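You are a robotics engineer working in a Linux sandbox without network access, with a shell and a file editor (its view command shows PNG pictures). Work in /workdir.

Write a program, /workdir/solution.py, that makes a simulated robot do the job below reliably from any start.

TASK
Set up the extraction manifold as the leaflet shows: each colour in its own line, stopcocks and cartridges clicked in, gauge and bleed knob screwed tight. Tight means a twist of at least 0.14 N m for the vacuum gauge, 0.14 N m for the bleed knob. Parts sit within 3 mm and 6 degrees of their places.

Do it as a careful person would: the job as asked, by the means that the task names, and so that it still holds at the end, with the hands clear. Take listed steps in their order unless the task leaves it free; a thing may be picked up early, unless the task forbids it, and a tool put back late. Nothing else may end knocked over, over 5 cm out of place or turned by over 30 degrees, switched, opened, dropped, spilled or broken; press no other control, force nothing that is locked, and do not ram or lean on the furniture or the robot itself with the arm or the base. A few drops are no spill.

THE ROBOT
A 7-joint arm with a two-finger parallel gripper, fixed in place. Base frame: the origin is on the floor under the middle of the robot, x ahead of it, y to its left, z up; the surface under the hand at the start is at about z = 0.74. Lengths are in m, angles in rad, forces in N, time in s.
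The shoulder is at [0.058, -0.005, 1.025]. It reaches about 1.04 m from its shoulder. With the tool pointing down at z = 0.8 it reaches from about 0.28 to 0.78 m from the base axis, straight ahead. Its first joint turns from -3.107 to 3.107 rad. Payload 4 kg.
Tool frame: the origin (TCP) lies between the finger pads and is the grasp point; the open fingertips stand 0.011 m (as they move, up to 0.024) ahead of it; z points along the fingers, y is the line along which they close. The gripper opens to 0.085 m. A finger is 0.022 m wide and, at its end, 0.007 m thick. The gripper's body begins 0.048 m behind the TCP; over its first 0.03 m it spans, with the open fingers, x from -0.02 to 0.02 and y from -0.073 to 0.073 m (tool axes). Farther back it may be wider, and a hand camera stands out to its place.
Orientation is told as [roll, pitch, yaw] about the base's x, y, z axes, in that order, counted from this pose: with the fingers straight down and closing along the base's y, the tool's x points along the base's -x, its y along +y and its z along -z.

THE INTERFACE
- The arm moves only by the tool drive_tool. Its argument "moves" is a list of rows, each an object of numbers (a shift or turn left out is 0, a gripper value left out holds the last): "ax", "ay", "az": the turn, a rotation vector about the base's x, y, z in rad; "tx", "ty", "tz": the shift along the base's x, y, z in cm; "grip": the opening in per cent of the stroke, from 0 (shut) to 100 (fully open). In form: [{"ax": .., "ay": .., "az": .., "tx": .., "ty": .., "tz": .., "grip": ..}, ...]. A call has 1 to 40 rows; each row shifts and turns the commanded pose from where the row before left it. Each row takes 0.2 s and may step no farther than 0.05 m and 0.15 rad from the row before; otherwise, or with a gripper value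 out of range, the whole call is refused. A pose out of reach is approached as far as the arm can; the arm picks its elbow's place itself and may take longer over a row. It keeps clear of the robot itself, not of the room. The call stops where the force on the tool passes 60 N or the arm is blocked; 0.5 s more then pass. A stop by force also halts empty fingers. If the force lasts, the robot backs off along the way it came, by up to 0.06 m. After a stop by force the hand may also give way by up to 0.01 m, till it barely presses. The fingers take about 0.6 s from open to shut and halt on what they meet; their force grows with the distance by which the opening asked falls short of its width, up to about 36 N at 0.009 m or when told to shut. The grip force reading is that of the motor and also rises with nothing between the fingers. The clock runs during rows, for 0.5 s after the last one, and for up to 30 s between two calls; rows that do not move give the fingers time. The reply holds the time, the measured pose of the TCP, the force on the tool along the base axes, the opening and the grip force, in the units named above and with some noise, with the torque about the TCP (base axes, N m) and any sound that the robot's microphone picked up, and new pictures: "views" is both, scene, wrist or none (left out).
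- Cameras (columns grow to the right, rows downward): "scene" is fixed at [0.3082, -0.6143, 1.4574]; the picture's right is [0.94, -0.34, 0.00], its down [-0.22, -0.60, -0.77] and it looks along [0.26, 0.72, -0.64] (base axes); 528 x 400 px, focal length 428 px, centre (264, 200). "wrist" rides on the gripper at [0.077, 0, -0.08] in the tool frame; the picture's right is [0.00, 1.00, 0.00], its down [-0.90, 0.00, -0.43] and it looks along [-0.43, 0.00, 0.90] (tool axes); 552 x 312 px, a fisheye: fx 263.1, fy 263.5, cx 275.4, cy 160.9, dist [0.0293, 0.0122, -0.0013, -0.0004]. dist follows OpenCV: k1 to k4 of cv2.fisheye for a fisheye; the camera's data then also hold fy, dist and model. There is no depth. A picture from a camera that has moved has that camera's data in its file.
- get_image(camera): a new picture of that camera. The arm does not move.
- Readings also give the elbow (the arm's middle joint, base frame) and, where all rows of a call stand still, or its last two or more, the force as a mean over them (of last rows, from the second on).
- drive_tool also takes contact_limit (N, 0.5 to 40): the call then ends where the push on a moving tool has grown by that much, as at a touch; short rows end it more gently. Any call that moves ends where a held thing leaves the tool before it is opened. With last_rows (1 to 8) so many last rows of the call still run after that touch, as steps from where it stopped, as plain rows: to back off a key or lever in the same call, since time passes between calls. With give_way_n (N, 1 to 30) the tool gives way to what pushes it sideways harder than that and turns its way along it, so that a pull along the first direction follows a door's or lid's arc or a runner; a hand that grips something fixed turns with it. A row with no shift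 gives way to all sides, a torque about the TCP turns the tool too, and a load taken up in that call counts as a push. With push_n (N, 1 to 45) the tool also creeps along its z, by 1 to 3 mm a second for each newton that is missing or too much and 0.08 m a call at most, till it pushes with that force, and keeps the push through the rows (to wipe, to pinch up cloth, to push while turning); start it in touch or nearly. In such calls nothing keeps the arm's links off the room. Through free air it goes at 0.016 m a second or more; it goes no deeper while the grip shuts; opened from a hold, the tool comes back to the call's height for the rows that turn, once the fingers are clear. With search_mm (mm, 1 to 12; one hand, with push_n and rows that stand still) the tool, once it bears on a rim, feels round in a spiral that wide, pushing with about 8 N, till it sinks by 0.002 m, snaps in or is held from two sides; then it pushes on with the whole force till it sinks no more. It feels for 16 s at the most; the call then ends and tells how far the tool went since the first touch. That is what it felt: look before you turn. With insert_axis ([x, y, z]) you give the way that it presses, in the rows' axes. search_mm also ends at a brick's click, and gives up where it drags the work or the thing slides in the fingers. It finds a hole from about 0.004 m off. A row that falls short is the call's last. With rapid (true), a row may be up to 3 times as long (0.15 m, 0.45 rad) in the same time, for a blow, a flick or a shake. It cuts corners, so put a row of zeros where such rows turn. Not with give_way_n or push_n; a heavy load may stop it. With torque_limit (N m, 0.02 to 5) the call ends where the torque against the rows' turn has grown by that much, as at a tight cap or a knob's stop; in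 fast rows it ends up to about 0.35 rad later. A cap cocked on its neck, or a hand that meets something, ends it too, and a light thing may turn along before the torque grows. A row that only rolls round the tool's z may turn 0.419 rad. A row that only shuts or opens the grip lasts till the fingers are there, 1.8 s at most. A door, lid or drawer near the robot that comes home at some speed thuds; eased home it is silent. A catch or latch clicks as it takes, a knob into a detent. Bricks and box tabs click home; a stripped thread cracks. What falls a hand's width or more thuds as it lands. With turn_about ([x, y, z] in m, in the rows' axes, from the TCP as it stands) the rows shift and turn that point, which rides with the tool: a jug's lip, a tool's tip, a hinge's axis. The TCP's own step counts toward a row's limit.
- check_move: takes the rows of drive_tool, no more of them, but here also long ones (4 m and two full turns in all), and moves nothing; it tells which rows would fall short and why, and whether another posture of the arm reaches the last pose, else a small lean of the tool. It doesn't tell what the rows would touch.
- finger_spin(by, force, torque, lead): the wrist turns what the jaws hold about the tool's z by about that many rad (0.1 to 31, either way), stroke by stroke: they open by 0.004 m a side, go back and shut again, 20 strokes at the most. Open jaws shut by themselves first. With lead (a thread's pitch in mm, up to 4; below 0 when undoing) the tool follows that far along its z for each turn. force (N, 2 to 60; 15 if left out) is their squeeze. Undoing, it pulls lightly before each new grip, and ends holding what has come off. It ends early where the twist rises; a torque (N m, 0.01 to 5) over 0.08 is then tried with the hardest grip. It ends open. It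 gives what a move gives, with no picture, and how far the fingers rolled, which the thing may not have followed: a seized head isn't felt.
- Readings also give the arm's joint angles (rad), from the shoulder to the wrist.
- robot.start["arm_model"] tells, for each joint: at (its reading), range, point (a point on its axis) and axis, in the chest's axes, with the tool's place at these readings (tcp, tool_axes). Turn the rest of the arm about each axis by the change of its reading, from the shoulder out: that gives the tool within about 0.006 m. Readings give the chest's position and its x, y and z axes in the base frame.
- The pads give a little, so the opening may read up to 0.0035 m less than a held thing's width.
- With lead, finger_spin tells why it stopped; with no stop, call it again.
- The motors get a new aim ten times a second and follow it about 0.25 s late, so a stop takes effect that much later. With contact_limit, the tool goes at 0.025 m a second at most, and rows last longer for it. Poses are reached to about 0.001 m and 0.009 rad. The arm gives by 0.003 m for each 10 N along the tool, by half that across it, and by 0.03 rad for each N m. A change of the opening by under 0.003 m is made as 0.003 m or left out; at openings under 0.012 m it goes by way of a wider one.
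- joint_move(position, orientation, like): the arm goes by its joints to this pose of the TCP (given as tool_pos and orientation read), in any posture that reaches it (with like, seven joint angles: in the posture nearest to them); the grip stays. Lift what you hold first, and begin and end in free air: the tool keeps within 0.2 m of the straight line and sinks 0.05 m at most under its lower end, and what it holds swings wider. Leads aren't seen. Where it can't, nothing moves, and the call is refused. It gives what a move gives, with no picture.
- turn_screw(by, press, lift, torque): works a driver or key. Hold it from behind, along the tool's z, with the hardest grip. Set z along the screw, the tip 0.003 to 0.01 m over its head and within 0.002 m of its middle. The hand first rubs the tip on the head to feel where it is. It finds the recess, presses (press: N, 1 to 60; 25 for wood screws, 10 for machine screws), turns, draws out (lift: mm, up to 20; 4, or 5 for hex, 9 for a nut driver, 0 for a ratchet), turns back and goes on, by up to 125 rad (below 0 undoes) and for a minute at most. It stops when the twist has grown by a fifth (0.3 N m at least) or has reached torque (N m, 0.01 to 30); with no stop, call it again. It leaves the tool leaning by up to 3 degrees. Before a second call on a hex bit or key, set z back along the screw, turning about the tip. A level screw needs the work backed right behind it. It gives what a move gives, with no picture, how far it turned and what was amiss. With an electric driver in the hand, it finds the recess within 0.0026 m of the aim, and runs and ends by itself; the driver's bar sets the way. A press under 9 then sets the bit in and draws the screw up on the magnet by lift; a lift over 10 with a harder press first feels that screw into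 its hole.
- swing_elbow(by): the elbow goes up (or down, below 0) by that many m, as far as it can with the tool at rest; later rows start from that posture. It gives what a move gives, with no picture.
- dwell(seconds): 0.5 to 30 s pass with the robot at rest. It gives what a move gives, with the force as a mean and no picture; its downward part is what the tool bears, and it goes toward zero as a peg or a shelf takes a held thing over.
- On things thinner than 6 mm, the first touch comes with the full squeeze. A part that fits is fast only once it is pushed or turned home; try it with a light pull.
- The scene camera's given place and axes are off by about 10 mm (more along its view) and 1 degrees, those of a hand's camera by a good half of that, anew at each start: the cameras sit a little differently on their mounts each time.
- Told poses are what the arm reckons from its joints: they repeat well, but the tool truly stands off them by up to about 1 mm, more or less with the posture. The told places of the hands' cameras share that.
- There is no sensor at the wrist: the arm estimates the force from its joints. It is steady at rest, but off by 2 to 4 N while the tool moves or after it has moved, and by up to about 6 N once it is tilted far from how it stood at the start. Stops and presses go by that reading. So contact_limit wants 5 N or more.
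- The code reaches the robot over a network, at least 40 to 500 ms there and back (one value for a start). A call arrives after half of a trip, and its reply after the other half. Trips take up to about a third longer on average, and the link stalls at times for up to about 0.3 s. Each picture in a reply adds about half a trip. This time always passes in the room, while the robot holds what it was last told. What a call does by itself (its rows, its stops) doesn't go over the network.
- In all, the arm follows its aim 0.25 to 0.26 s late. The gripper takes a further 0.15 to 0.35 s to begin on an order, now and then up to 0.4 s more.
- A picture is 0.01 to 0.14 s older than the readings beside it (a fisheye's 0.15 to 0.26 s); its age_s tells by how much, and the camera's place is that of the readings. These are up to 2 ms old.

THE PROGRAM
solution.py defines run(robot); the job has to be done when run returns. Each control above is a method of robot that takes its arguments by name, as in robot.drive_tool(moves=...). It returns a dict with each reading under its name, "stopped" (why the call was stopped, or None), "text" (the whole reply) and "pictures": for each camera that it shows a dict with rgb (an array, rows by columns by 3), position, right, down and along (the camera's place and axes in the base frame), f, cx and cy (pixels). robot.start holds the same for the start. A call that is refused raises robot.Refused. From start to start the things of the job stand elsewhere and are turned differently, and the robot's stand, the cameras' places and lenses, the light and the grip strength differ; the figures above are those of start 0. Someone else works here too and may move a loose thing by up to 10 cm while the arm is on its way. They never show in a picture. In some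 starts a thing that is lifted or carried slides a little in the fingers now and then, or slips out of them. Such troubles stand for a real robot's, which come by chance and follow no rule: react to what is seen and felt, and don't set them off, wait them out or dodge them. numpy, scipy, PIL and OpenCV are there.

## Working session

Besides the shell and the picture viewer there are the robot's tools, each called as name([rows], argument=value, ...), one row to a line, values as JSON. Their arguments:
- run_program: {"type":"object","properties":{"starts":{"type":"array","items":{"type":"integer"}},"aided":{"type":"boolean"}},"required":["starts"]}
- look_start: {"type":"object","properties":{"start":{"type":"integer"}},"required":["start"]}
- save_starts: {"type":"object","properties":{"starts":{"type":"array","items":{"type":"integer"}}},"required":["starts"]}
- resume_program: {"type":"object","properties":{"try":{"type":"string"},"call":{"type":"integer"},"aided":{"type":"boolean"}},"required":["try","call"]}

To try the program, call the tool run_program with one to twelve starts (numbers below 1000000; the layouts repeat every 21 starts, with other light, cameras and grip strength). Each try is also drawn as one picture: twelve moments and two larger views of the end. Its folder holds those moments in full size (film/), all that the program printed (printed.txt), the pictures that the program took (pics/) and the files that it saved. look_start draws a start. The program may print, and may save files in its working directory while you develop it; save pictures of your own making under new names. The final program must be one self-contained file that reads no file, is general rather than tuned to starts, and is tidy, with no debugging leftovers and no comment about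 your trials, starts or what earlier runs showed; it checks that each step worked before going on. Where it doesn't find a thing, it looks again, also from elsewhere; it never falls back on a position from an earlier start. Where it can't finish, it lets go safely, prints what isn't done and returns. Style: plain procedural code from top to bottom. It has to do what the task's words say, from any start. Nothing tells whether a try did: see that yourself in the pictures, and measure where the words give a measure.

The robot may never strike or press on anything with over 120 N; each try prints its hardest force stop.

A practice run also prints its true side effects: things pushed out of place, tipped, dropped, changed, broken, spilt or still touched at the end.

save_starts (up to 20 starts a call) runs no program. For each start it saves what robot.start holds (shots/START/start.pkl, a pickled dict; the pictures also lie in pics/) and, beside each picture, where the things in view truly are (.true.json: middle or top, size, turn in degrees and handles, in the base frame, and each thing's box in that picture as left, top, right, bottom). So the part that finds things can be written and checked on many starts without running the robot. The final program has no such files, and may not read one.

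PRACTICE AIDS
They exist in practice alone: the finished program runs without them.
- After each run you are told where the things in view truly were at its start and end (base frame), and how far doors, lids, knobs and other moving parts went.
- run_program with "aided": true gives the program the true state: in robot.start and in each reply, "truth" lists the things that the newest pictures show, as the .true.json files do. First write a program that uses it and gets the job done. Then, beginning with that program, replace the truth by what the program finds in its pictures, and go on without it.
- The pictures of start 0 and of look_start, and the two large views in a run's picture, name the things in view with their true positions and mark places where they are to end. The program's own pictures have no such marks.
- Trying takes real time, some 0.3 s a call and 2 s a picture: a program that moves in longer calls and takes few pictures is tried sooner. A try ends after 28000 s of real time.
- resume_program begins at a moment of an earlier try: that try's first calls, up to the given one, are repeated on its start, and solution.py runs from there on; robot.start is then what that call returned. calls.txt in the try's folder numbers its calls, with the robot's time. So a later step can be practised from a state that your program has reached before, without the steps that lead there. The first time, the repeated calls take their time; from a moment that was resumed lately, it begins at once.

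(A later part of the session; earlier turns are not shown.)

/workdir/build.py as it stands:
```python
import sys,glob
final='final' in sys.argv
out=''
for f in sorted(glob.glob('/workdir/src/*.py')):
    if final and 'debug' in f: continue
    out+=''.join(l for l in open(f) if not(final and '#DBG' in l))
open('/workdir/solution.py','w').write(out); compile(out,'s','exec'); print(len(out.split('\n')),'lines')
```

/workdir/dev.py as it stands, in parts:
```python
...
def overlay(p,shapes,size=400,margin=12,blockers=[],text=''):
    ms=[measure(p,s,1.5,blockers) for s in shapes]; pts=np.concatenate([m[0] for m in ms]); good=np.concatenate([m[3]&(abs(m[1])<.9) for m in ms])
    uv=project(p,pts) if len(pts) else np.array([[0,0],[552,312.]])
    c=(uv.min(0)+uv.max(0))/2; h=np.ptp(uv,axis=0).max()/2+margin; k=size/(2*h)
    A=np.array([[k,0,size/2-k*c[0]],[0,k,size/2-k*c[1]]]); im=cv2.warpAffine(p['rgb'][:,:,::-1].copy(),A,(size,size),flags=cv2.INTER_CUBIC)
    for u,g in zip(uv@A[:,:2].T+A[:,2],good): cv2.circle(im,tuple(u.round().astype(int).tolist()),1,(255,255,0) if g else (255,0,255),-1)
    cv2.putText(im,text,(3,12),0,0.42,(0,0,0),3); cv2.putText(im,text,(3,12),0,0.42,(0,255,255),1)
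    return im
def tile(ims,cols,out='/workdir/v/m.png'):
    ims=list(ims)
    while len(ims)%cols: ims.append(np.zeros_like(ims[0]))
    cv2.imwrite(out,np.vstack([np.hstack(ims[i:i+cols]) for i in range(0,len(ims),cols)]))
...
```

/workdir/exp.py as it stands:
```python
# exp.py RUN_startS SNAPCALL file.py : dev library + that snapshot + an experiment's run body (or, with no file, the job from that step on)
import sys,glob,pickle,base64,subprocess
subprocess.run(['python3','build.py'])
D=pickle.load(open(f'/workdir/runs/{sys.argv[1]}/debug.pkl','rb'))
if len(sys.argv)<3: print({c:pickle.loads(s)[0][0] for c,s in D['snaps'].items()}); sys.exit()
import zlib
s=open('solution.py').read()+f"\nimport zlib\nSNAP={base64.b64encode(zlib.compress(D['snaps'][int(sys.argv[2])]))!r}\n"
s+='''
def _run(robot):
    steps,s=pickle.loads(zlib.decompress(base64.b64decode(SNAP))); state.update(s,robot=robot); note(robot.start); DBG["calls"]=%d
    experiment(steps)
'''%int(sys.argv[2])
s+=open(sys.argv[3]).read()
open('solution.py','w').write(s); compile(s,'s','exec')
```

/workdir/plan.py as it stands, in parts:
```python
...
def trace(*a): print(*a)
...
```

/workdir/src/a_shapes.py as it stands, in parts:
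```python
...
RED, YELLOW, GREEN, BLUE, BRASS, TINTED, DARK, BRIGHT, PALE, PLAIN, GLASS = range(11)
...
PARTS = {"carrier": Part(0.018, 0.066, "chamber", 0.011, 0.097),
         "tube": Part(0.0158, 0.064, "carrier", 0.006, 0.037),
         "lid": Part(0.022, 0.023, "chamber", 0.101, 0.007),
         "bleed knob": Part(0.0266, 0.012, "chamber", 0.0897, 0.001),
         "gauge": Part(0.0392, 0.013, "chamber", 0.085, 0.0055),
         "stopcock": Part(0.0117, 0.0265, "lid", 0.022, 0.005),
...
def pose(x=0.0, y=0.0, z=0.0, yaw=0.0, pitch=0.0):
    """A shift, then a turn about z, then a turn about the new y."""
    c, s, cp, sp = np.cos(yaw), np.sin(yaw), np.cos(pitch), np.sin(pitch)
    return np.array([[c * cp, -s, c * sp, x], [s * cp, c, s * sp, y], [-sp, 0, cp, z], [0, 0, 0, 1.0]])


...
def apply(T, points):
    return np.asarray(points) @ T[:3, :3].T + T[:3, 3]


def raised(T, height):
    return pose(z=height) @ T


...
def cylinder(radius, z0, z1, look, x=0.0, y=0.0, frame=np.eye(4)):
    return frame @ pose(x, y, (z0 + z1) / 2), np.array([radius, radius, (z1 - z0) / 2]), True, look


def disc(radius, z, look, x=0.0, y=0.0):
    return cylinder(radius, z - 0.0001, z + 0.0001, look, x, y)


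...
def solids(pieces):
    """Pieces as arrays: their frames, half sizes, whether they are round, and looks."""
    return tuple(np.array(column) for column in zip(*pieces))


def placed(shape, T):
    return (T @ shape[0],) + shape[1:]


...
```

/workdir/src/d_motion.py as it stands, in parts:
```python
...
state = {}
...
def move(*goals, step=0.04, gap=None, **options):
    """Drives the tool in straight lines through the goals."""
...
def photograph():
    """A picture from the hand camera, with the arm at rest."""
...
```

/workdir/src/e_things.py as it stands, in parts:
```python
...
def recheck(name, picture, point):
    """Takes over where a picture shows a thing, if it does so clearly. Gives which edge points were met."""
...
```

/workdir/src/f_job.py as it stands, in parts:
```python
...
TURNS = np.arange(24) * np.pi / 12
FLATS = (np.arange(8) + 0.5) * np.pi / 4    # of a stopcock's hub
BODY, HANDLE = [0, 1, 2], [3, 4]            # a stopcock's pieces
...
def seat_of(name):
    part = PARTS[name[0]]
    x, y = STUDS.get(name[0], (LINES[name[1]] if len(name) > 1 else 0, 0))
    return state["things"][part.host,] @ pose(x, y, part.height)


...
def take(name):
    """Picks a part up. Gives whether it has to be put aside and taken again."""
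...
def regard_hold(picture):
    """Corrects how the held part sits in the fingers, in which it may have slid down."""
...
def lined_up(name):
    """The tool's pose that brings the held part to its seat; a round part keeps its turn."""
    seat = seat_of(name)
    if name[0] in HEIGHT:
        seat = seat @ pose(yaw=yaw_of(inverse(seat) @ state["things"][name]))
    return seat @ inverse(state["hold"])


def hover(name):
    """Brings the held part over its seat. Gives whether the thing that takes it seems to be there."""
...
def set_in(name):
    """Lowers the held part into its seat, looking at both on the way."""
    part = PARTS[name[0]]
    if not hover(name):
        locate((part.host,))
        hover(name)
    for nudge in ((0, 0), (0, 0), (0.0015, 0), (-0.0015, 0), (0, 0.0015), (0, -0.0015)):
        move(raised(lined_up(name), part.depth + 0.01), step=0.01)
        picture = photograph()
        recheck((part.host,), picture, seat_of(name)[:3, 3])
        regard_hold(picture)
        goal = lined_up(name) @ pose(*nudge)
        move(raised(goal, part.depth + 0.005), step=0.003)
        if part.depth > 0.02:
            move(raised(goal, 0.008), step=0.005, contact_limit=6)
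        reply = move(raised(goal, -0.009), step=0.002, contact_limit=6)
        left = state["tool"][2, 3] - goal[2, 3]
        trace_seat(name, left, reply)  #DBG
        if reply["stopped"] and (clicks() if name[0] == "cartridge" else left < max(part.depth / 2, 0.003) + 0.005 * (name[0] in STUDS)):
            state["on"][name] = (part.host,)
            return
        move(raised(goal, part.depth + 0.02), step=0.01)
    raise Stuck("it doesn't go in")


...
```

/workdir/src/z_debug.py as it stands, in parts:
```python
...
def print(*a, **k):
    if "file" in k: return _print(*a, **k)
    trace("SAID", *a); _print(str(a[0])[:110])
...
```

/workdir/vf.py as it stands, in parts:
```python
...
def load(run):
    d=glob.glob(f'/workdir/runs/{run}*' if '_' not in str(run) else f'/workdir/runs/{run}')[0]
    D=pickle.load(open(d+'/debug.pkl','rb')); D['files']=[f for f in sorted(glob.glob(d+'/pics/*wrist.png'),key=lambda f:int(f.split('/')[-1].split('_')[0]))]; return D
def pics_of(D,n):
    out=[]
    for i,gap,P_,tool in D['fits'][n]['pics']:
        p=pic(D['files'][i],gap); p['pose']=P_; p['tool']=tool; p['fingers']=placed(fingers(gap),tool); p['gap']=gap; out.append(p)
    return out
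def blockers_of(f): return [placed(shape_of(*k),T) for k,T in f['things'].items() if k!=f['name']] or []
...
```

```bash
cd /workdir && for r in 027_start0 027_start19 027_start18; do echo == $r; grep -E "(hold|seat|grasp).* stopcock[012]" runs/$r/log.txt | sed -E 's/ [0-9]+s cpu[0-9]+\] +/ /; s/stopcock/s/' | cut -c2-110 | head -42; done
```

```text
== 027_start0
360 grasp s0 gap 0.0351 force 16.800 off [-0.33  0.78 -0.51]
384 grasp s0 gap 0.0112 force 36.200 off [ 0.34 -0.3  -0.21]
388 hold #119 s0 0.48 d -0.3,0.5,-1.8 r -0.2,-0.0,-0.4 T:-3.4,1.5,-0.7 8.7deg tilt2
390 hold #121 s0 0.48 d 0.3,0.3,0.5 r -0.8,-0.1,-3.6 T:-2.8,1.6,-1.2 5.2deg tilt2
392 seat s0 left 6.1 F [2.8, -2.1, 2.3] touch
395 hold #123 s0 0.50 d -0.4,-0.1,-0.1 r -0.7,-0.1,1.8 T:-3.2,2.6,-0.7 6.6deg tilt2
397 seat s0 left 6.1 F [3.2, -1.9, 1.6] touch
400 hold #125 s0 0.46 d -0.1,-0.1,-0.1 r -0.3,-0.0,-0.4 T:-3.7,2.4,-1.2 6.4deg tilt1
402 seat s0 left 7.0 F [2.2, -0.8, 0.6] touch
405 hold #127 s0 0.51 d 0.2,-0.6,0.2 r -0.6,-0.1,-1.2 T:-3.2,1.7,-0.6 4.9deg tilt1
407 seat s0 left 5.1 F [3.9, -0.9, 2.4] touch
410 hold #129 s0 0.48 d -0.0,-1.2,-0.2 r -0.4,-0.0,0.2 T:-3.6,1.2,-0.5 5.1deg tilt1
412 seat s0 left 5.9 F [4.0, -1.2, 0.4] touch
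415 hold #131 s0 0.55 d -0.0,-0.4,-0.1 r -0.4,-0.0,0.1 T:-2.8,0.9,-0.7 5.3deg tilt1
417 seat s0 left 4.6 F [3.3, -0.4, 1.8] touch
443 grasp s0 gap 0.0112 force 36.100 off [-0.09  0.27 -0.11]
447 hold #136 s0 0.40 d -1.0,0.5,-1.8 r 0.0,0.0,0.9 T:-3.1,1.1,-1.1 8.2deg tilt1
449 hold #138 s0 0.62 d -0.3,0.4,0.2 r -0.1,-0.0,-0.8 T:-3.0,0.9,-0.8 7.0deg tilt2
451 seat s0 left 6.1 F [2.8, -0.8, 2.9] touch
454 hold #140 s0 0.61 d 0.3,-0.2,-0.4 r -0.1,-0.0,-2.8 T:-3.4,1.1,-1.6 4.1deg tilt1
456 seat s0 left 5.5 F [3.7, -1.7, 2.8] touch
459 hold #142 s0 0.62 d -0.3,-0.2,0.4 r 0.1,0.0,-0.1 T:-3.8,1.2,-0.7 4.2deg tilt1
461 seat s0 left 6.8 F [1.1, -0.7, 1.2] touch
464 hold #144 s0 0.61 d -0.0,-0.1,0.2 r -0.0,-0.0,-1.8 T:-3.8,1.5,-1.4 2.9deg tilt1
466 seat s0 left -2.0 F [3.3, -1.6, 3.1] touch
513 grasp s1 gap 0.0351 force 17.500 off [ 0.74 -0.05  0.29]
537 grasp s1 gap 0.0112 force 35.700 off [ 0.67  0.23 -0.46]
542 hold #156 s1 0.59 d -0.5,0.6,-0.1 r -0.2,0.0,0.7 T:-3.1,1.8,-1.0 5.1deg tilt2
544 hold #158 s1 0.65 d -0.0,-0.5,-0.3 r 0.2,-0.1,-1.1 T:-3.0,0.8,-1.3 3.9deg tilt2
546 seat s1 left -1.0 F [1.6, -0.3, 1.7] touch
590 grasp s2 gap 0.0351 force 17.800 off [-0.3  -0.12  0.13]
612 grasp s2 gap 0.0112 force 35.600 off [-0.38  0.14 -0.51]
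617 hold #170 s2 0.43 d -0.3,0.5,-1.0 r -0.0,-0.0,0.6 T:0.6,-0.4,0.5 8.0deg tilt3
619 hold #172 s2 0.45 d 0.3,0.4,-0.2 r -0.3,-0.1,2.3 T:0.9,-0.4,0.7 10.3deg tilt3
621 seat s2 left 1.0 F [0.2, -4.5, 3.6] touch
== 027_start19
322 grasp s0 gap 0.0115 force 35.500 off [ 0.42  0.38 -0.56]
327 hold #108 s0 0.52 d -0.0,-0.7,-0.5 r -0.6,-0.2,2.5 T:-0.3,-0.8,-0.2 -2.0deg tilt3
329 hold #110 s0 0.59 d -0.0,-0.0,0.1 r 0.0,0.0,-0.5 T:0.6,-1.1,0.3 -2.6deg tilt2
331 seat s0 left 0.2 F [0.0, 0.0, 1.9] touch
362 grasp s1 gap 0.0175 force 16.900 off [ 0.43 -0.23  2.08]
386 grasp s1 gap 0.0113 force 36.000 off [ 0.12 -0.5   0.49]
391 hold #120 s1 0.52 d -0.2,-1.2,0.4 r -0.4,-0.0,1.5 T:0.2,-2.0,0.3 2.4deg tilt1
393 hold #122 s1 0.51 d 0.1,-1.1,0.0 r -0.7,-0.0,-4.3 T:0.4,-2.1,-0.1 -2.0deg tilt1
395 seat s1 left 6.3 F [-0.4, -1.0, 0.3] touch
398 hold #124 s1 0.51 d 0.1,-0.8,0.2 r -0.4,-0.0,-3.2 T:0.4,-2.7,0.8 -4.1deg tilt1
400 seat s1 left 6.0 F [-0.5, -1.0, 0.4] touch
403 hold #126 s1 0.57 d -0.2,-0.4,0.2 r -0.4,-0.0,-0.9 T:0.5,-2.6,0.1 -5.0deg tilt1
405 seat s1 left 8.0 F [0.3, -1.2, 1.9] touch
408 hold #128 s1 0.62 d -0.1,-1.0,0.2 r -0.5,-0.0,-1.5 T:-0.3,-3.3,0.5 -6.5deg tilt1
410 seat s1 left 6.4 F [0.4, -1.3, 1.7] touch
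413 hold #130 s1 0.69 d -0.0,0.5,-0.1 r -0.2,-0.0,-1.6 T:0.2,-3.0,0.8 -8.1deg tilt1
415 seat s1 left 7.5 F [0.0, -1.3, 1.6] touch
418 hold #132 s1 0.58 d 0.3,-0.4,-1.1 r -0.3,-0.0,-4.0 T:-0.2,-2.6,0.2 -9.1deg tilt3
420 seat s1 left 7.1 F [-0.3, -1.3, 1.3] touch
446 grasp s1 gap 0.0113 force 35.300 off [ 0.14  0.32 -0.61]
451 hold #137 s1 0.46 d -0.3,-0.2,0.1 r 1.1,0.1,0.3 T:-0.3,-2.0,0.0 0.6deg tilt2
453 hold #139 s1 0.55 d 0.2,0.4,-0.1 r 1.0,0.1,-4.3 T:0.6,-1.3,0.1 -3.7deg tilt1
455 seat s1 left 5.3 F [0.1, -1.1, 0.0] touch
458 hold #141 s1 0.53 d 0.2,0.9,0.2 r 0.6,0.1,-0.4 T:0.3,-0.4,0.2 -3.9deg
460 seat s1 left 0.0 F [0.0, -0.6, 1.8] touch
504 grasp s2 gap 0.0180 force 17.000 off [-0.1   0.37  2.38]
528 grasp s2 gap 0.0113 force 35.500 off [ 0.11 -0.32 -0.21]
532 hold #153 s2 0.58 d -0.1,0.1,-0.2 r 0.3,-0.3,-2.8 T:0.1,-1.4,0.1 2.3deg tilt2
534 hold #155 s2 0.49 d 0.6,0.3,-0.2 r 0.4,-0.4,-3.1 T:0.5,-0.8,-0.6 -0.8deg tilt2
536 seat s2 left -0.4 F [-0.6, -0.2, 0.4] touch
== 027_start18
319 grasp s0 gap 0.0208 force 19.600 off [-0.29  0.55 -0.68]
343 grasp s0 gap 0.0112 force 39.500 off [ 0.4  -0.3  -0.21]
348 hold #108 s0 0.74 d 0.3,-0.2,-0.3 r 0.3,0.4,-1.5 T:0.9,-1.3,-0.0 -1.4deg tilt3
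350 hold #110 s0 0.64 d -0.6,0.6,-0.0 r 0.5,0.7,0.3 T:0.6,-0.2,-0.6 -1.7deg tilt3
352 seat s0 left 0.4 F [-0.5, 1.6, 0.0] touch
397 grasp s1 gap 0.0112 force 21.500 off [ 0.08 -0.33 -1.  ]
421 grasp s1 gap 0.0112 force 39.800 off [-0.02  0.83 -0.21]
426 hold #122 s1 0.59 d 0.2,0.3,-0.4 r -0.1,0.0,-1.6 T:0.4,0.8,-0.9 0.3deg tilt2
428 hold #124 s1 0.63 d -0.0,0.3,-0.1 r -0.0,0.0,-0.6 T:0.3,0.8,-0.5 -0.3deg tilt2
430 seat s1 left -0.6 F [-1.4, 1.9, 0.4] touch
475 grasp s2 gap 0.0352 force 19.500 off [-0.42  0.21 -0.71]
499 grasp s2 gap 0.0112 force 39.600 off [ 0.35  0.25 -0.01]
503 hold #136 s2 0.76 d -0.1,-0.6,-0.4 r -0.3,0.4,-3.2 T:0.5,-0.3,-0.5 3.6deg tilt2
505 hold #138 s2 0.66 d -0.3,0.0,-0.1 r -0.3,0.5,-1.6 T:0.3,-0.2,-0.5 1.0deg tilt1
507 seat s2 left -0.5 F [-1.5, 0.9, -0.2] touch
```

```bash
cd /workdir && python3 lg.py 027_start0 372 398 | cut -c1-130; python3 lg.py 027_start0 537 547 | cut -c1-130;python3 lg.py 027_start0 612 622 | cut -c1-130; python3 vf.py 027_start0 121 120 138 144 158 172 size=400 cols=3 margin=30
```

```text
375 confirm #115 stopcock0 0.66 d -0.4,-0.1,0.3 r -6.3,-19.8,-0.3 T:-1.5,-1.4,1.8 0.3deg tilt90
375 confirm #116 stopcock0 0.66 d 0.1,-0.7,0.0 r 7.9,25.0,-0.9 T:-1.6,-2.0,0.2 -0.7deg tilt90
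375 grip ('stopcock', 0) (0, False) -0.719
380 recheck #117 stopcock0 0.75 d -1.9,2.4,0.0 r -0.0,-0.0,0.0 T:-3.6,0.4,0.2 -0.6deg tilt90
384 grasp stopcock0 gap 0.0112 force 36.200 off [ 0.34 -0.3  -0.21]
386 REFUSED [0.48 0.3  0.89] [ 0.24  0.54 -0.03  2.09 -1.54  0.62  2.38] [0.56 0.06 0.94] [-0.29  0.74  0.    1.43 -0.72  1.4  -0.
388 recheck #118 lid 0.54 d -2.3,0.4,-0.1 r -0.0,0.0,0.2 T:-3.0,-0.9,0.4 0.3deg
388 hold #119 stopcock0 0.48 d -0.3,0.5,-1.8 r -0.2,-0.0,-0.4 T:-3.4,1.5,-0.7 8.7deg tilt2
390 recheck #120 lid 0.55 d -0.1,-0.0,-0.1 r 0.0,-0.0,0.0 T:-3.1,-0.9,0.4 0.3deg
390 hold #121 stopcock0 0.48 d 0.3,0.3,0.5 r -0.8,-0.1,-3.6 T:-2.8,1.6,-1.2 5.2deg tilt2
392 seat stopcock0 left 6.1 F [2.8, -2.1, 2.3] touch
395 recheck #122 lid 0.50 d 0.0,-0.1,0.0 r 0.0,-0.0,0.1 T:-3.1,-1.1,0.5 0.3deg
395 hold #123 stopcock0 0.50 d -0.4,-0.1,-0.1 r -0.7,-0.1,1.8 T:-3.2,2.6,-0.7 6.6deg tilt2
397 seat stopcock0 left 6.1 F [3.2, -1.9, 1.6] touch
537 grasp stopcock1 gap 0.0112 force 35.700 off [ 0.67  0.23 -0.46]
542 recheck #155 lid 0.54 d -3.6,1.0,-0.3 r -0.0,-0.0,0.2 T:-3.9,-0.6,0.2 -0.6deg
542 hold #156 stopcock1 0.59 d -0.5,0.6,-0.1 r -0.2,0.0,0.7 T:-3.1,1.8,-1.0 5.1deg tilt2
544 recheck #157 lid 0.57 d 0.4,0.6,-0.4 r 0.0,-0.0,0.1 T:-3.5,-0.0,0.1 -0.4deg
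544 hold #158 stopcock1 0.65 d -0.0,-0.5,-0.3 r 0.2,-0.1,-1.1 T:-3.0,0.8,-1.3 3.9deg tilt2
546 seat stopcock1 left -1.0 F [1.6, -0.3, 1.7] touch
612 grasp stopcock2 gap 0.0112 force 35.600 off [-0.38  0.14 -0.51]
617 recheck #169 lid 0.62 d 1.7,1.1,0.8 r -0.0,-0.0,-0.0 T:0.3,-0.6,1.3 -0.7deg
617 hold #170 stopcock2 0.43 d -0.3,0.5,-1.0 r -0.0,-0.0,0.6 T:0.6,-0.4,0.5 8.0deg tilt3
619 recheck #171 lid 0.57 d 0.1,0.0,0.7 r 0.0,0.0,0.0 T:0.4,-0.5,1.2 -0.6deg
619 hold #172 stopcock2 0.45 d 0.3,0.4,-0.2 r -0.3,-0.1,2.3 T:0.9,-0.4,0.7 10.3deg tilt3
621 seat stopcock2 left 1.0 F [0.2, -4.5, 3.6] touch
```

View /workdir/v/m.png

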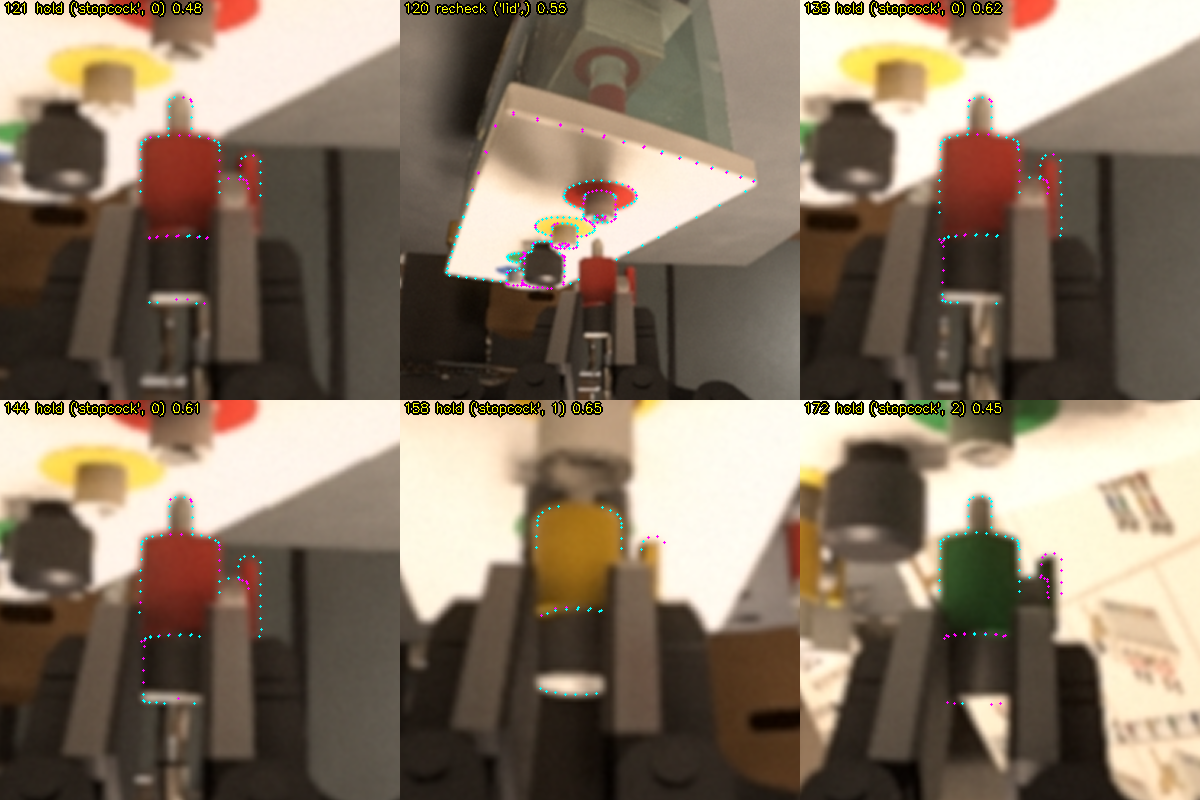

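```bash
cd /workdir && for r in 027_start0 027_start19 027_start6; do echo == $r; awk '/STEP cartridge0/{f=1} /STEP cup0/{f=0} f' runs/$r/log.txt | grep -E "hold|seat|push|HEARD|recheck .* lid" | sed -E 's/ [0-9]+s cpu[0-9]+\] +/ /; s/cartridge/c/' | cut -c2-120 | tail -n +3| head -24; done
```

```text
== 027_start0
744 recheck #196 lid 0.78 d -0.1,-0.2,-0.6 r -0.0,-0.0,0.1 T:-0.7,-1.7,-0.1 -0.5deg
744 hold #197 c0 0.52 d 0.9,-0.2,1.3 r 0.0,-0.2,-0.0 T:-0.8,-1.2,1.5 tilt3
746 seat c0 left 6.7 F [0.8, -0.6, 4.1] touch
747 HEARD ['heard: snap']
747 push [0.5567, 0.081, 0.9613] [2.0, -1.5, 32.7] 0.015  
767 recheck #201 lid 0.71 d 0.0,-0.0,0.0 r 0.0,-0.0,-0.0 T:-0.6,-1.7,0.5 -0.5deg
767 hold #202 c1 0.50 d 0.1,-2.2,0.7 r -2.2,1.5,0.0 T:0.5,-0.4,1.3
769 recheck #203 lid 0.84 d -0.1,0.4,-0.2 r 0.0,0.0,0.0 T:-0.7,-1.4,0.3 -0.5deg
769 hold #204 c1 0.57 d -0.1,-0.1,0.4 r -0.3,0.2,0.0 T:-0.1,-0.6,1.8 tilt4
771 seat c1 left 7.1 F [2.4, -3.0, 5.1] touch
772 HEARD ['heard: snap']
772 push [0.5696, 0.1186, 0.9647] [0.3, -1.8, 3.7] 0.015  stopped in row 21: the force on the tool changed by as much 
793 recheck #208 lid 0.85 d -0.1,-0.2,0.1 r -0.0,-0.0,0.0 T:-1.9,-1.6,0.6 -0.5deg
793 hold #209 c2 0.50 d -1.0,-1.3,-2.8 r -0.6,1.3,0.0 T:none
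795 recheck #210 lid 0.83 d 0.0,0.1,0.1 r -0.0,0.0,0.0 T:-1.8,-1.5,0.6 -0.5deg
795 hold #211 c2 0.36 d 1.4,0.3,3.1 r -0.2,0.5,0.0 T:none
797 seat c2 left 7.1 F [2.1, -1.4, 3.7] touch
798 HEARD ['heard: snap']
798 push [0.5896, 0.1766, 0.9642] [1.1, -3.1, 32.6] 0.015  
818 recheck #215 lid 0.78 d -0.3,0.2,0.2 r 0.0,-0.0,0.0 T:-1.1,-1.2,0.7 -0.5deg
818 hold c3 none
820 recheck #216 lid 0.76 d -0.2,0.3,0.1 r -0.0,-0.0,0.0 T:-1.4,-0.9,0.6 -0.5deg
820 hold c3 none
822 seat c3 left 6.5 F [2.2, -1.9, 4.0] touch
== 027_start19
634 recheck #176 lid 0.77 d -0.0,0.0,0.1 r -0.0,-0.0,-0.0 T:0.4,-1.5,0.6 0.0deg
634 hold #177 c0 0.66 d -0.3,0.1,0.3 r -0.2,1.0,0.0 T:0.5,-1.3,1.4 tilt2
636 seat c0 left 7.6 F [1.1, -0.6, 1.0] touch
637 HEARD ['heard: snap']
637 push [0.6159, 0.1382, 0.9636] [-0.1, -1.8, 29.3] 0.016  
657 recheck #181 lid 0.73 d -0.1,0.1,0.2 r -0.0,-0.0,0.0 T:1.3,-1.3,0.7 0.1deg
657 hold #182 c1 0.50 d -0.9,-1.9,-1.0 r -1.2,0.8,-0.0 T:0.6,-1.1,-0.9 tilt2
659 recheck #183 lid 0.82 d 0.1,0.1,-0.1 r 0.0,-0.0,-0.0 T:1.4,-1.2,0.4 0.0deg
659 hold #184 c1 0.58 d -0.4,-0.4,-0.1 r -0.7,0.5,0.0 T:0.9,-1.5,-0.7 tilt1
661 seat c1 left 5.1 F [0.9, -1.2, 2.0] touch
662 HEARD ['heard: snap']
662 push [0.6147, 0.1004, 0.9642] [-1.1, -1.0, 3.1] 0.016  stopped in row 21: the force on the tool changed by as much 
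682 recheck #188 lid 0.86 d -0.1,-0.0,-0.0 r -0.0,-0.0,0.1 T:0.3,-1.3,0.5 0.1deg
682 hold #189 c2 0.58 d 0.1,-0.4,1.3 r -0.1,0.8,-0.0 T:none
684 recheck #190 lid 0.83 d -0.2,-0.2,-0.1 r 0.0,-0.0,0.0 T:0.1,-1.4,0.4 0.1deg
684 hold #191 c2 0.57 d -0.0,-0.4,0.3 r -0.0,0.2,0.0 T:none
686 seat c2 left 7.7 F [0.2, -2.2, 2.0] touch
687 HEARD ['heard: snap']
687 push [0.6134, 0.0347, 0.9634] [0.8, -2.1, 31.2] 0.016  
707 recheck #195 lid 0.80 d 0.2,0.1,-0.1 r -0.0,-0.0,-0.1 T:1.3,-1.3,0.4 0.1deg
707 hold #196 c3 0.38 d -2.8,-4.0,-7.0 r -0.5,0.4,0.0 T:none
709 recheck #197 lid 0.75 d 0.2,0.0,-0.1 r 0.0,-0.0,-0.0 T:1.6,-1.2,0.4 0.0deg
709 hold #198 c3 0.55 d 0.0,-0.5,-1.2 r 0.2,-0.1,-0.0 T:none
711 seat c3 left -0.7 F [0.1, -1.1, 1.0] touch
== 027_start6
651 recheck #170 lid 0.81 d 0.3,0.2,-0.2 r -0.0,0.0,0.0 T:0.7,0.1,0.3 -0.1deg
651 hold #171 c0 0.72 d -0.3,0.1,-0.0 r -0.1,0.2,-0.0 T:2.0,-0.1,1.7 tilt3
653 seat c0 left 7.3 F [1.1, 0.7, 2.2] touch
654 HEARD ['heard: snap']
654 push [0.4686, 0.2159, 0.961] [-1.2, -0.1, 3.0] 0.015  stopped in row 20: the force on the tool changed by as much 
673 recheck #175 lid 0.88 d 0.3,0.4,-0.1 r -0.0,-0.0,-0.1 T:1.0,0.5,0.4 -0.1deg
673 hold #176 c1 0.46 d -1.4,0.0,1.6 r 0.1,1.2,-0.0 T:1.9,-0.8,1.9 tilt1
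675 recheck #177 lid 0.86 d 0.2,-0.4,-0.2 r -0.0,-0.0,-0.0 T:1.1,0.1,0.3 -0.2deg
675 hold #178 c1 0.52 d 0.3,-0.2,0.1 r -0.0,-0.0,-0.0 T:1.8,-0.5,2.1 tilt1
677 seat c1 left 7.2 F [0.5, 0.9, 3.4] touch
678 HEARD ['heard: snap']
678 push [0.5079, 0.2094, 0.9631] [-0.2, 0.7, 1.0] 0.016  stopped in row 21: the force on the tool changed by as much 
700 recheck #182 lid 0.85 d -0.2,0.7,-0.1 r -0.0,-0.0,-0.0 T:0.9,-0.2,0.4 -0.2deg
700 hold #183 c2 0.28 d 1.2,1.0,3.8 r -0.1,0.2,0.0 T:none
702 recheck #184 lid 0.87 d -0.1,-0.0,-0.1 r -0.0,0.0,-0.0 T:0.8,-0.2,0.4 -0.2deg
702 hold c2 none
704 seat c2 left 10.1 F [0.0, 1.6, 3.8] touch
705 HEARD ['heard: snap']
705 push [0.5677, 0.1945, 0.9621] [-3.8, 0.9, 34.2] 0.015  
725 recheck #188 lid 0.80 d -0.4,-0.8,0.1 r 0.0,0.0,-0.0 T:0.3,0.0,0.6 0.7deg
725 hold #189 c3 0.42 d -0.1,-0.0,1.4 r 0.3,0.9,0.0 T:none
727 recheck #190 lid 0.82 d 0.0,0.1,0.1 r -0.0,-0.0,-0.0 T:0.3,0.1,0.6 0.7deg
727 hold #191 c3 0.47 d 0.7,-0.3,0.8 r -0.1,-0.3,0.0 T:none
729 seat c3 left 8.4 F [0.2, 1.1, 3.4] touch
```

```bash
cd /workdir && python3 lg.py 027_start19 709 760 | cut -c1-150; cat tune.py; cat bench.py
```

```text
709 recheck #197 lid 0.75 d 0.2,0.0,-0.1 r 0.0,-0.0,-0.0 T:1.6,-1.2,0.4 0.0deg
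709 hold #198 cartridge3 0.55 d 0.0,-0.5,-1.2 r 0.2,-0.1,-0.0 T:none
711 seat cartridge3 left -0.7 F [0.1, -1.1, 1.0] touch
712 push [0.6151, -0.0024, 0.9731] [0.2, -1.3, 1.3] 0.016  stopped in row 17: the force on the tool changed by as much
715 recheck #199 lid 0.80 d 0.0,-0.2,0.0 r -0.0,0.0,-0.0 T:1.6,-1.5,0.5 0.0deg
715 hold #200 cartridge3 0.61 d -0.9,-0.5,-0.2 r -0.4,0.3,0.0 T:none
717 seat cartridge3 left -1.2 F [0.8, -2.0, 1.2] touch
718 push [0.6178, 0.0004, 0.9695] [0.2, -2.0, 2.9] 0.016  stopped in row 19: the force on the tool changed by as much
721 recheck #201 lid 0.80 d -0.2,0.1,-0.2 r 0.0,-0.0,0.0 T:0.4,-1.4,0.3 0.0deg
721 hold #202 cartridge3 0.27 d -0.6,-0.4,5.2 r -0.1,0.0,0.0 T:none
723 seat cartridge3 left -0.3 F [0.7, -2.0, 3.3] touch
724 push [0.6178, 0.0033, 0.9613] [-2.0, 2.5, 32.2] 0.016
727 recheck #203 lid 0.18 d -0.8,-4.7,-0.0 r 0.0,-0.0,0.3 T:0.6,0.9,-15.5 0.3deg tilt8
727 hold #204 cartridge3 0.30 d -0.4,-0.8,-0.0 r -0.0,0.0,0.0 T:none
729 seat cartridge3 left 0.2 F [0.3, -2.0, -1.2] touch
730 HEARD ['heard: snap']
730 push [0.6154, -0.0014, 0.9664] [-0.7, -0.3, 0.8] 0.016  stopped in row 19: the force on the tool changed by as much
732 STEP cup0
737 confirm #205 cup0 0.73 d 0.3,-0.2,-0.0 r 0.2,-0.2,-0.0 T:1.3,-1.0,-0.2 tilt2
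737 confirm #206 cup0 0.77 d -0.2,-0.3,0.1 r -0.2,0.3,0.0 T:1.2,-1.2,-0.2 tilt2
737 grip ('cup', 0) (9, False) 0.474
740 recheck #207 cup0 0.71 d -0.5,-0.0,0.1 r -0.0,-0.0,0.0 T:0.7,-1.2,-0.1 tilt2
744 grasp cup0 gap 0.0293 force 28.000 off [-0.13 -0.63 -0.11]
748 recheck #208 lid 0.65 d -1.8,-3.8,0.9 r 0.0,-0.0,-0.3 T:0.7,-1.2,-2.6 -0.2deg tilt2
748 hold #209 cup0 0.45 d -0.8,-0.1,-0.9 r -0.1,0.5,0.0 T:-0.3,-1.2,-0.7 tilt1
750 recheck #210 lid 0.65 d -0.4,-0.3,0.4 r 0.0,-0.0,-0.1 T:0.3,-1.5,-3.1 -0.4deg tilt2
750 hold #211 cup0 0.51 d 0.5,0.1,0.3 r 0.1,-0.3,-0.0 T:-0.0,-0.8,-0.2 tilt1
752 seat cup0 left 15.1 F [0.7, -0.5, 1.3] touch
755 recheck #212 lid 0.64 d 0.3,-0.3,0.4 r -0.0,-0.0,-0.0 T:0.5,-1.8,-3.1 -0.4deg tilt2
755 hold #213 cup0 0.47 d 1.0,-0.0,3.2 r 0.3,-1.1,0.0 T:1.0,-0.6,-0.5
757 seat cup0 left 15.1 F [0.9, -1.6, 1.0] touch
760 recheck #214 lid 0.64 d -0.3,0.1,0.3 r 0.0,-0.0,-0.0 T:0.3,-1.7,-3.2 -0.5deg tilt2
760 hold #215 cup0 0.51 d -0.4,-0.3,-0.1 r -0.0,0.0,0.0 T:0.8,-1.0,-0.6 tilt1
from vf import *
def refit(f,ps,shape):
    name=f['name']; p=ps[0]; B=blockers_of(f)
    if f['tag']=='hold':
        frame=pose(*apply(p['tool'],[0,0,.015]),yaw_of(p['tool']))
        T,sh=fit(shape,f['T'],ps,(0.001,0.0004,0.003,0,0.01,.1*(name[0]=='stopcock')),frame,B)
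    else: T,sh=settle(name[0],shape,f['T'],ps,B)
    sh=share_of(sh); _,o,_,fo=joined([measure(q,placed(shape,T),1.5,B) for q in ps])
    return T,sh,np.mean(fo*np.exp(-(o/.7)**2)) if len(o) else 0
def tune(make,params,items,step=.0003,rounds=2):
    def score(ps): return np.mean([refit(f,pp,solids(make(f['name'],*ps)))[2] for f,pp in items])
    best=score(params); print('start',round(best,3))
    for r in range(rounds):
        for i in range(len(params)):
            for s in (step,-step):
                ok=False
                while True:
                    q=list(params); q[i]+=s; v=score(q)
                    if v>best+.002: best,params,ok=v,q,True
                    else: break
                if ok: break
        print(round(best,3),np.round(params,4).tolist(),flush=True)
    return params
def items_of(runs,kind,tags=('confirm','hold','sits'),least=.3,every=1):
    out=[]
    for r in runs:
        D=load(r); out+=[(D,n) for n,f in enumerate(D['fits']) if f['name'][0]==kind and f['tag'] in tags and f['share']>least]
    return [(D['fits'][n],pics_of(D,n)[:1]) for D,n in out[::every]]
# bench.py RUNS... : shares of recorded fits with the current code, and of the same fits moved away / in a wrong colour
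from tune import *
import collections
def gather(runs,kinds,most=12):
    items=collections.defaultdict(list)
    for r in runs:
        D=load(r); by=collections.defaultdict(list)
        for n,f in enumerate(D['fits']):
            if f['tag'] in('confirm','hold','sits','recheck') and f['name'][0] in kinds and f['pics']: by[f['name'],f['tag']].append(n)
        for k,ns in by.items():
            for n in ns[::max(1,len(ns)//most)][:most]: items[k[0]].append((r,n,D['fits'][n],pics_of(D,n)[:1]))
    return items
def report(items):
    for name,its in sorted(items.items(),key=str):
        good,null,wrong,mv=[],[],[],[]
        for r,n,f,ps in its:
            T,sh,_=refit(f,ps,shape_of(*name)); good.append((sh,r[-7:],n)); mv.append(apart(T,f['T'])*1000)
            if f['tag']!='hold':
                g=dict(f,T=pose(.018,.018)@f['T']); null.append(refit(g,ps,shape_of(*name))[1])
                if len(name)>1 and name[0]!='cup': wrong.append(refit(f,ps,shape_of(name[0],(name[1]+1)%4))[1])
        good.sort(); s=[g[0] for g in good]
        print(name,len(s),'share min %.2f q25 %.2f med %.2f'%(s[0],np.quantile(s,.25),np.median(s)),good[0][1:],'| null med %.2f max %.2f'%(np.median(null),max(null)) if null else '','| wrong med %.2f max %.2f'%(np.median(wrong),max(wrong)) if wrong else '','| moved %.1f'%np.median(mv))
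if __name__=='__main__':
    kinds=sys.argv[1].split(','); report(gather(sys.argv[2:],kinds))
```

```bash
cd /workdir && python3 exp.py 027_start6 && cat > x2.py <<'EOF'
def experiment(steps):
    name=("cartridge",0); part=PARTS["cartridge"]
    take(name); hover(name)
    move(raised(lined_up(name), part.depth + 0.01), step=0.01)
    picture = photograph(); recheck((part.host,), picture, seat_of(name)[:3, 3]); regard_hold(picture)
    base=lined_up(name)
    for a in (0,-1.2,1.2,-2.4,2.4):
        row=[]
        for b in (-2.4,-1.2,0,1.2,2.4):
            goal=base@pose(a/1000,b/1000)
            move(raised(goal, part.depth + 0.005), step=0.003)
            reply = move(raised(goal, -0.009), step=0.002, contact_limit=6)
            row.append("%.1f(%.1f,%.1f)"%((state["tool"][2,3]-goal[2,3])*1000, *(apply(inverse(goal),state["tool"][:3,3])[:2]*1000)))
            move(raised(state["tool"],0.012),step=0.004)
        trace("probe",a,*row)
        regard_hold(photograph())
EOF
python3 lg.py 027_start6 0 900 STEP | grep -E "cartridge0"
```

```text
1672 lines
{52: ('chamber',), 95: ('carrier',), 125: ('tube', 0), 154: ('tube', 1), 185: ('tube', 2), 214: ('tube', 3), 243: ('lid',), 270: ('bleed knob',), 299: ('gauge',), 325: ('stopcock', 0), 379: ('stopcock', 1), 450: ('stopcock', 2), 525: ('stopcock', 3), 633: ('cartridge', 0), 656: ('cartridge', 1), 680: ('cartridge', 2), 707: ('cartridge', 3), 732: ('cup', 0), 759: ('cup', 1), 784: ('cup', 2), 808: ('cup', 3)}
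633 STEP cartridge0
```

```bash
cd /workdir && python3 exp.py 027_start6 633 x2.py
```

```text
1672 lines
```

resume_program(try="027_start6", call=633, aided=true)

```text
start 6: the program ran to its end; ended at 1975 s after 98 calls; force stops 0; side effects: spe cart red is still touched; picture: runs/028_start6/film.png
truly, at the start (base frame, m): glass vacuum chamber middle [0.727, 0.208, 0.794], turned -10.0 degrees; tube carrier middle [0.393, 0.429, 0.783], turned 15.0 degrees; chamber lid middle [0.497, 0.212, 0.76], turned -89.0 degrees; collection tube middle [0.655, 0.408, 0.784], turned -113.0 degrees; sample cup middle [0.505, -0.063, 0.764], turned -179.0 degrees; collection tube middle [0.691, 0.493, 0.784], turned -113.0 degrees; sample cup middle [0.464, -0.131, 0.764], turned 134.0 degrees; collection tube middle [0.637, 0.366, 0.784], turned -113.0 degrees; sample cup middle [0.439, -0.272, 0.764], turned -144.0 degrees; collection tube middle [0.673, 0.45, 0.784], turned -113.0 degrees; sample cup middle [0.64, -0.322, 0.764], turned 133.0 degrees; stopcock middle [0.358, 0.12, 0.746], turned -125.0 degrees; sorbent cartridge middle [0.593, 0.385, 0.779], turned -113.0 degrees; stopcock middle [0.596, -0.312, 0.746], turned -28.0 degrees; sorbent cartridge middle [0.611, 0.427, 0.779], turned -113.0 degrees; stopcock middle [0.652, 0.029, 0.746], turned 139.0 degrees
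truly, at the end (base frame, m): glass vacuum chamber middle [0.571, 0.205, 0.794], turned -11.0 degrees; tube carrier middle [0.538, 0.202, 0.794], turned -11.0 degrees; chamber lid middle [0.538, 0.202, 0.861], turned -11.0 degrees; sample cup middle [0.505, -0.063, 0.764], turned -179.0 degrees; sample cup middle [0.464, -0.131, 0.764], turned 134.0 degrees; sample cup middle [0.439, -0.272, 0.764], turned -144.0 degrees; sample cup middle [0.64, -0.322, 0.764], turned 133.0 degrees; stopcock middle [0.466, 0.212, 0.879], turned -12.0 degrees; sorbent cartridge middle [0.47, 0.214, 0.944], turned -117.0 degrees; stopcock middle [0.506, 0.204, 0.879], turned -11.0 degrees; sorbent cartridge middle [0.611, 0.427, 0.779], turned -113.0 degrees; stopcock middle [0.568, 0.192, 0.879], turned -11.0 degrees; sorbent cartridge middle [0.647, 0.512, 0.779], turned -113.0 degrees; stopcock middle [0.608, 0.184, 0.879], turned -12.0 degrees; sorbent cartridge middle [0.629, 0.469, 0.779], turned -113.0 degrees; vacuum gauge middle [0.702, 0.202, 0.836], turned 13.0 degrees
```

```bash
cd /workdir && cut -c1-170 runs/028_start6/log.txt | sed -E 's/ [0-9]+s cpu[0-9]+\] +/ /' | tail -18
```

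```text
[638 grip ('cartridge', 0) (14, False) 0.490
[641 recheck #2 cartridge0 0.46 d 0.3,0.3,0.2 r 0.0,-0.0,-0.0 T:1.2,0.9,0.7
[645 grasp cartridge0 gap 0.0155 force 44.700 off [-0.33  0.91 -0.31]
[649 recheck #3 lid 0.83 d 0.1,0.0,-0.1 r 0.0,-0.0,0.0 T:0.3,0.1,0.4 -0.1deg
[649 hold #4 cartridge0 0.42 d -2.8,-1.5,1.8 r -1.1,2.2,0.0 T:1.8,0.3,2.9
[651 recheck #5 lid 0.73 d 0.1,-0.0,-0.1 r -0.0,-0.0,-0.0 T:0.4,0.1,0.4 -0.2deg
[651 hold #6 cartridge0 0.45 d 0.2,-0.1,1.1 r -0.2,0.4,-0.0 T:2.3,1.1,3.5 tilt3
[666 probe 0 10.9(0.7,-0.0) 9.9(0.8,0.5) 9.4(0.1,0.2) 9.3(0.9,-0.2) 9.4(0.7,-0.6)
[667 hold #7 cartridge0 0.51 d -0.8,-0.6,-1.0 r -0.1,0.3,0.0 T:2.2,0.1,2.8 tilt3
[682 probe -1.200 11.0(0.8,0.3) 11.0(1.0,-1.0) 9.9(1.1,0.5) 9.5(0.5,-0.9) 9.8(0.9,-1.2)
[683 hold #8 cartridge0 0.53 d 0.7,0.2,1.6 r -0.0,0.1,-0.0 T:1.9,0.2,4.2 tilt3
[698 probe 1.200 10.7(0.5,0.3) 10.3(0.9,-0.1) 9.6(1.0,0.2) 10.0(0.2,0.1) 10.2(0.9,-0.6)
[699 hold #9 cartridge0 0.48 d 0.0,0.2,-0.6 r 0.0,-0.0,0.0 T:2.6,1.1,3.7 tilt3
[714 probe -2.400 10.9(1.2,-0.1) 9.7(1.4,0.8) 9.6(0.8,-0.7) 9.5(1.1,-0.7) 9.9(0.4,-0.8)
[715 hold #10 cartridge0 0.67 d 0.0,0.0,-0.8 r 0.3,-0.6,-0.0 T:1.9,0.7,3.3 tilt4
[730 probe 2.400 10.7(0.8,-0.1) 10.8(0.8,-0.4) 10.8(0.6,-0.6) 10.9(0.3,0.2) 10.8(0.7,0.5)
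[731 hold #11 cartridge0 0.49 d 1.0,0.5,1.1 r 0.1,-0.2,-0.0 T:2.7,1.0,4.4 tilt4
[731 END pics 10
```

```bash
cd /workdir && cat > t27.py <<'EOF'
from vf import *
def cart(c,zb=.008,rb=.007,z1=.032,rc=.008,z2=.0625,rt=.0079,zt=.070,ri=.0066):
    return solids([cylinder(.002, 0, zb, PALE), cylinder(rb, zb, z1, PALE), cylinder(rc, z1, z2, c), cylinder(rt, z2, zt-.0003, PLAIN),cylinder(rt,zt-.0003,zt,BRIGHT),disc(ri,zt,PLAIN)])
def firsts(kind,runs):
    out=[]
    for r in runs:
        D=load(r); last=None
        for n,f in enumerate(D['fits']):
            if f['name'][0]==kind and f['tag']!='hold': last=f['name']
            if f['tag']=='hold' and f['name']==last: out.append((r,n,f,pics_of(D,n)[0])); last=None
    return out
RUNS=['027_start0','027_start6','027_start18','027_start19','025_start3']
if __name__=='__main__':
    its=firsts('cartridge',RUNS); print([(r,n) for r,n,_,_ in its])
    tile([overlay(p,[placed(cart(f['name'][1]),f['ref'])],400,10,blockers_of(f),r+' %d'%n) for r,n,f,p in its[::2][:6]],3)
EOF
python3 t27.py
```

```text
[('027_start0', 195), ('027_start0', 202), ('027_start0', 209), ('027_start6', 169), ('027_start6', 176), ('027_start6', 183), ('027_start6', 189), ('027_start18', 158), ('027_start18', 165), ('027_start18', 172), ('027_start18', 179), ('027_start19', 175), ('027_start19', 182), ('027_start19', 189), ('027_start19', 196), ('025_start3', 170), ('025_start3', 178), ('025_start3', 186), ('025_start3', 194)]
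```

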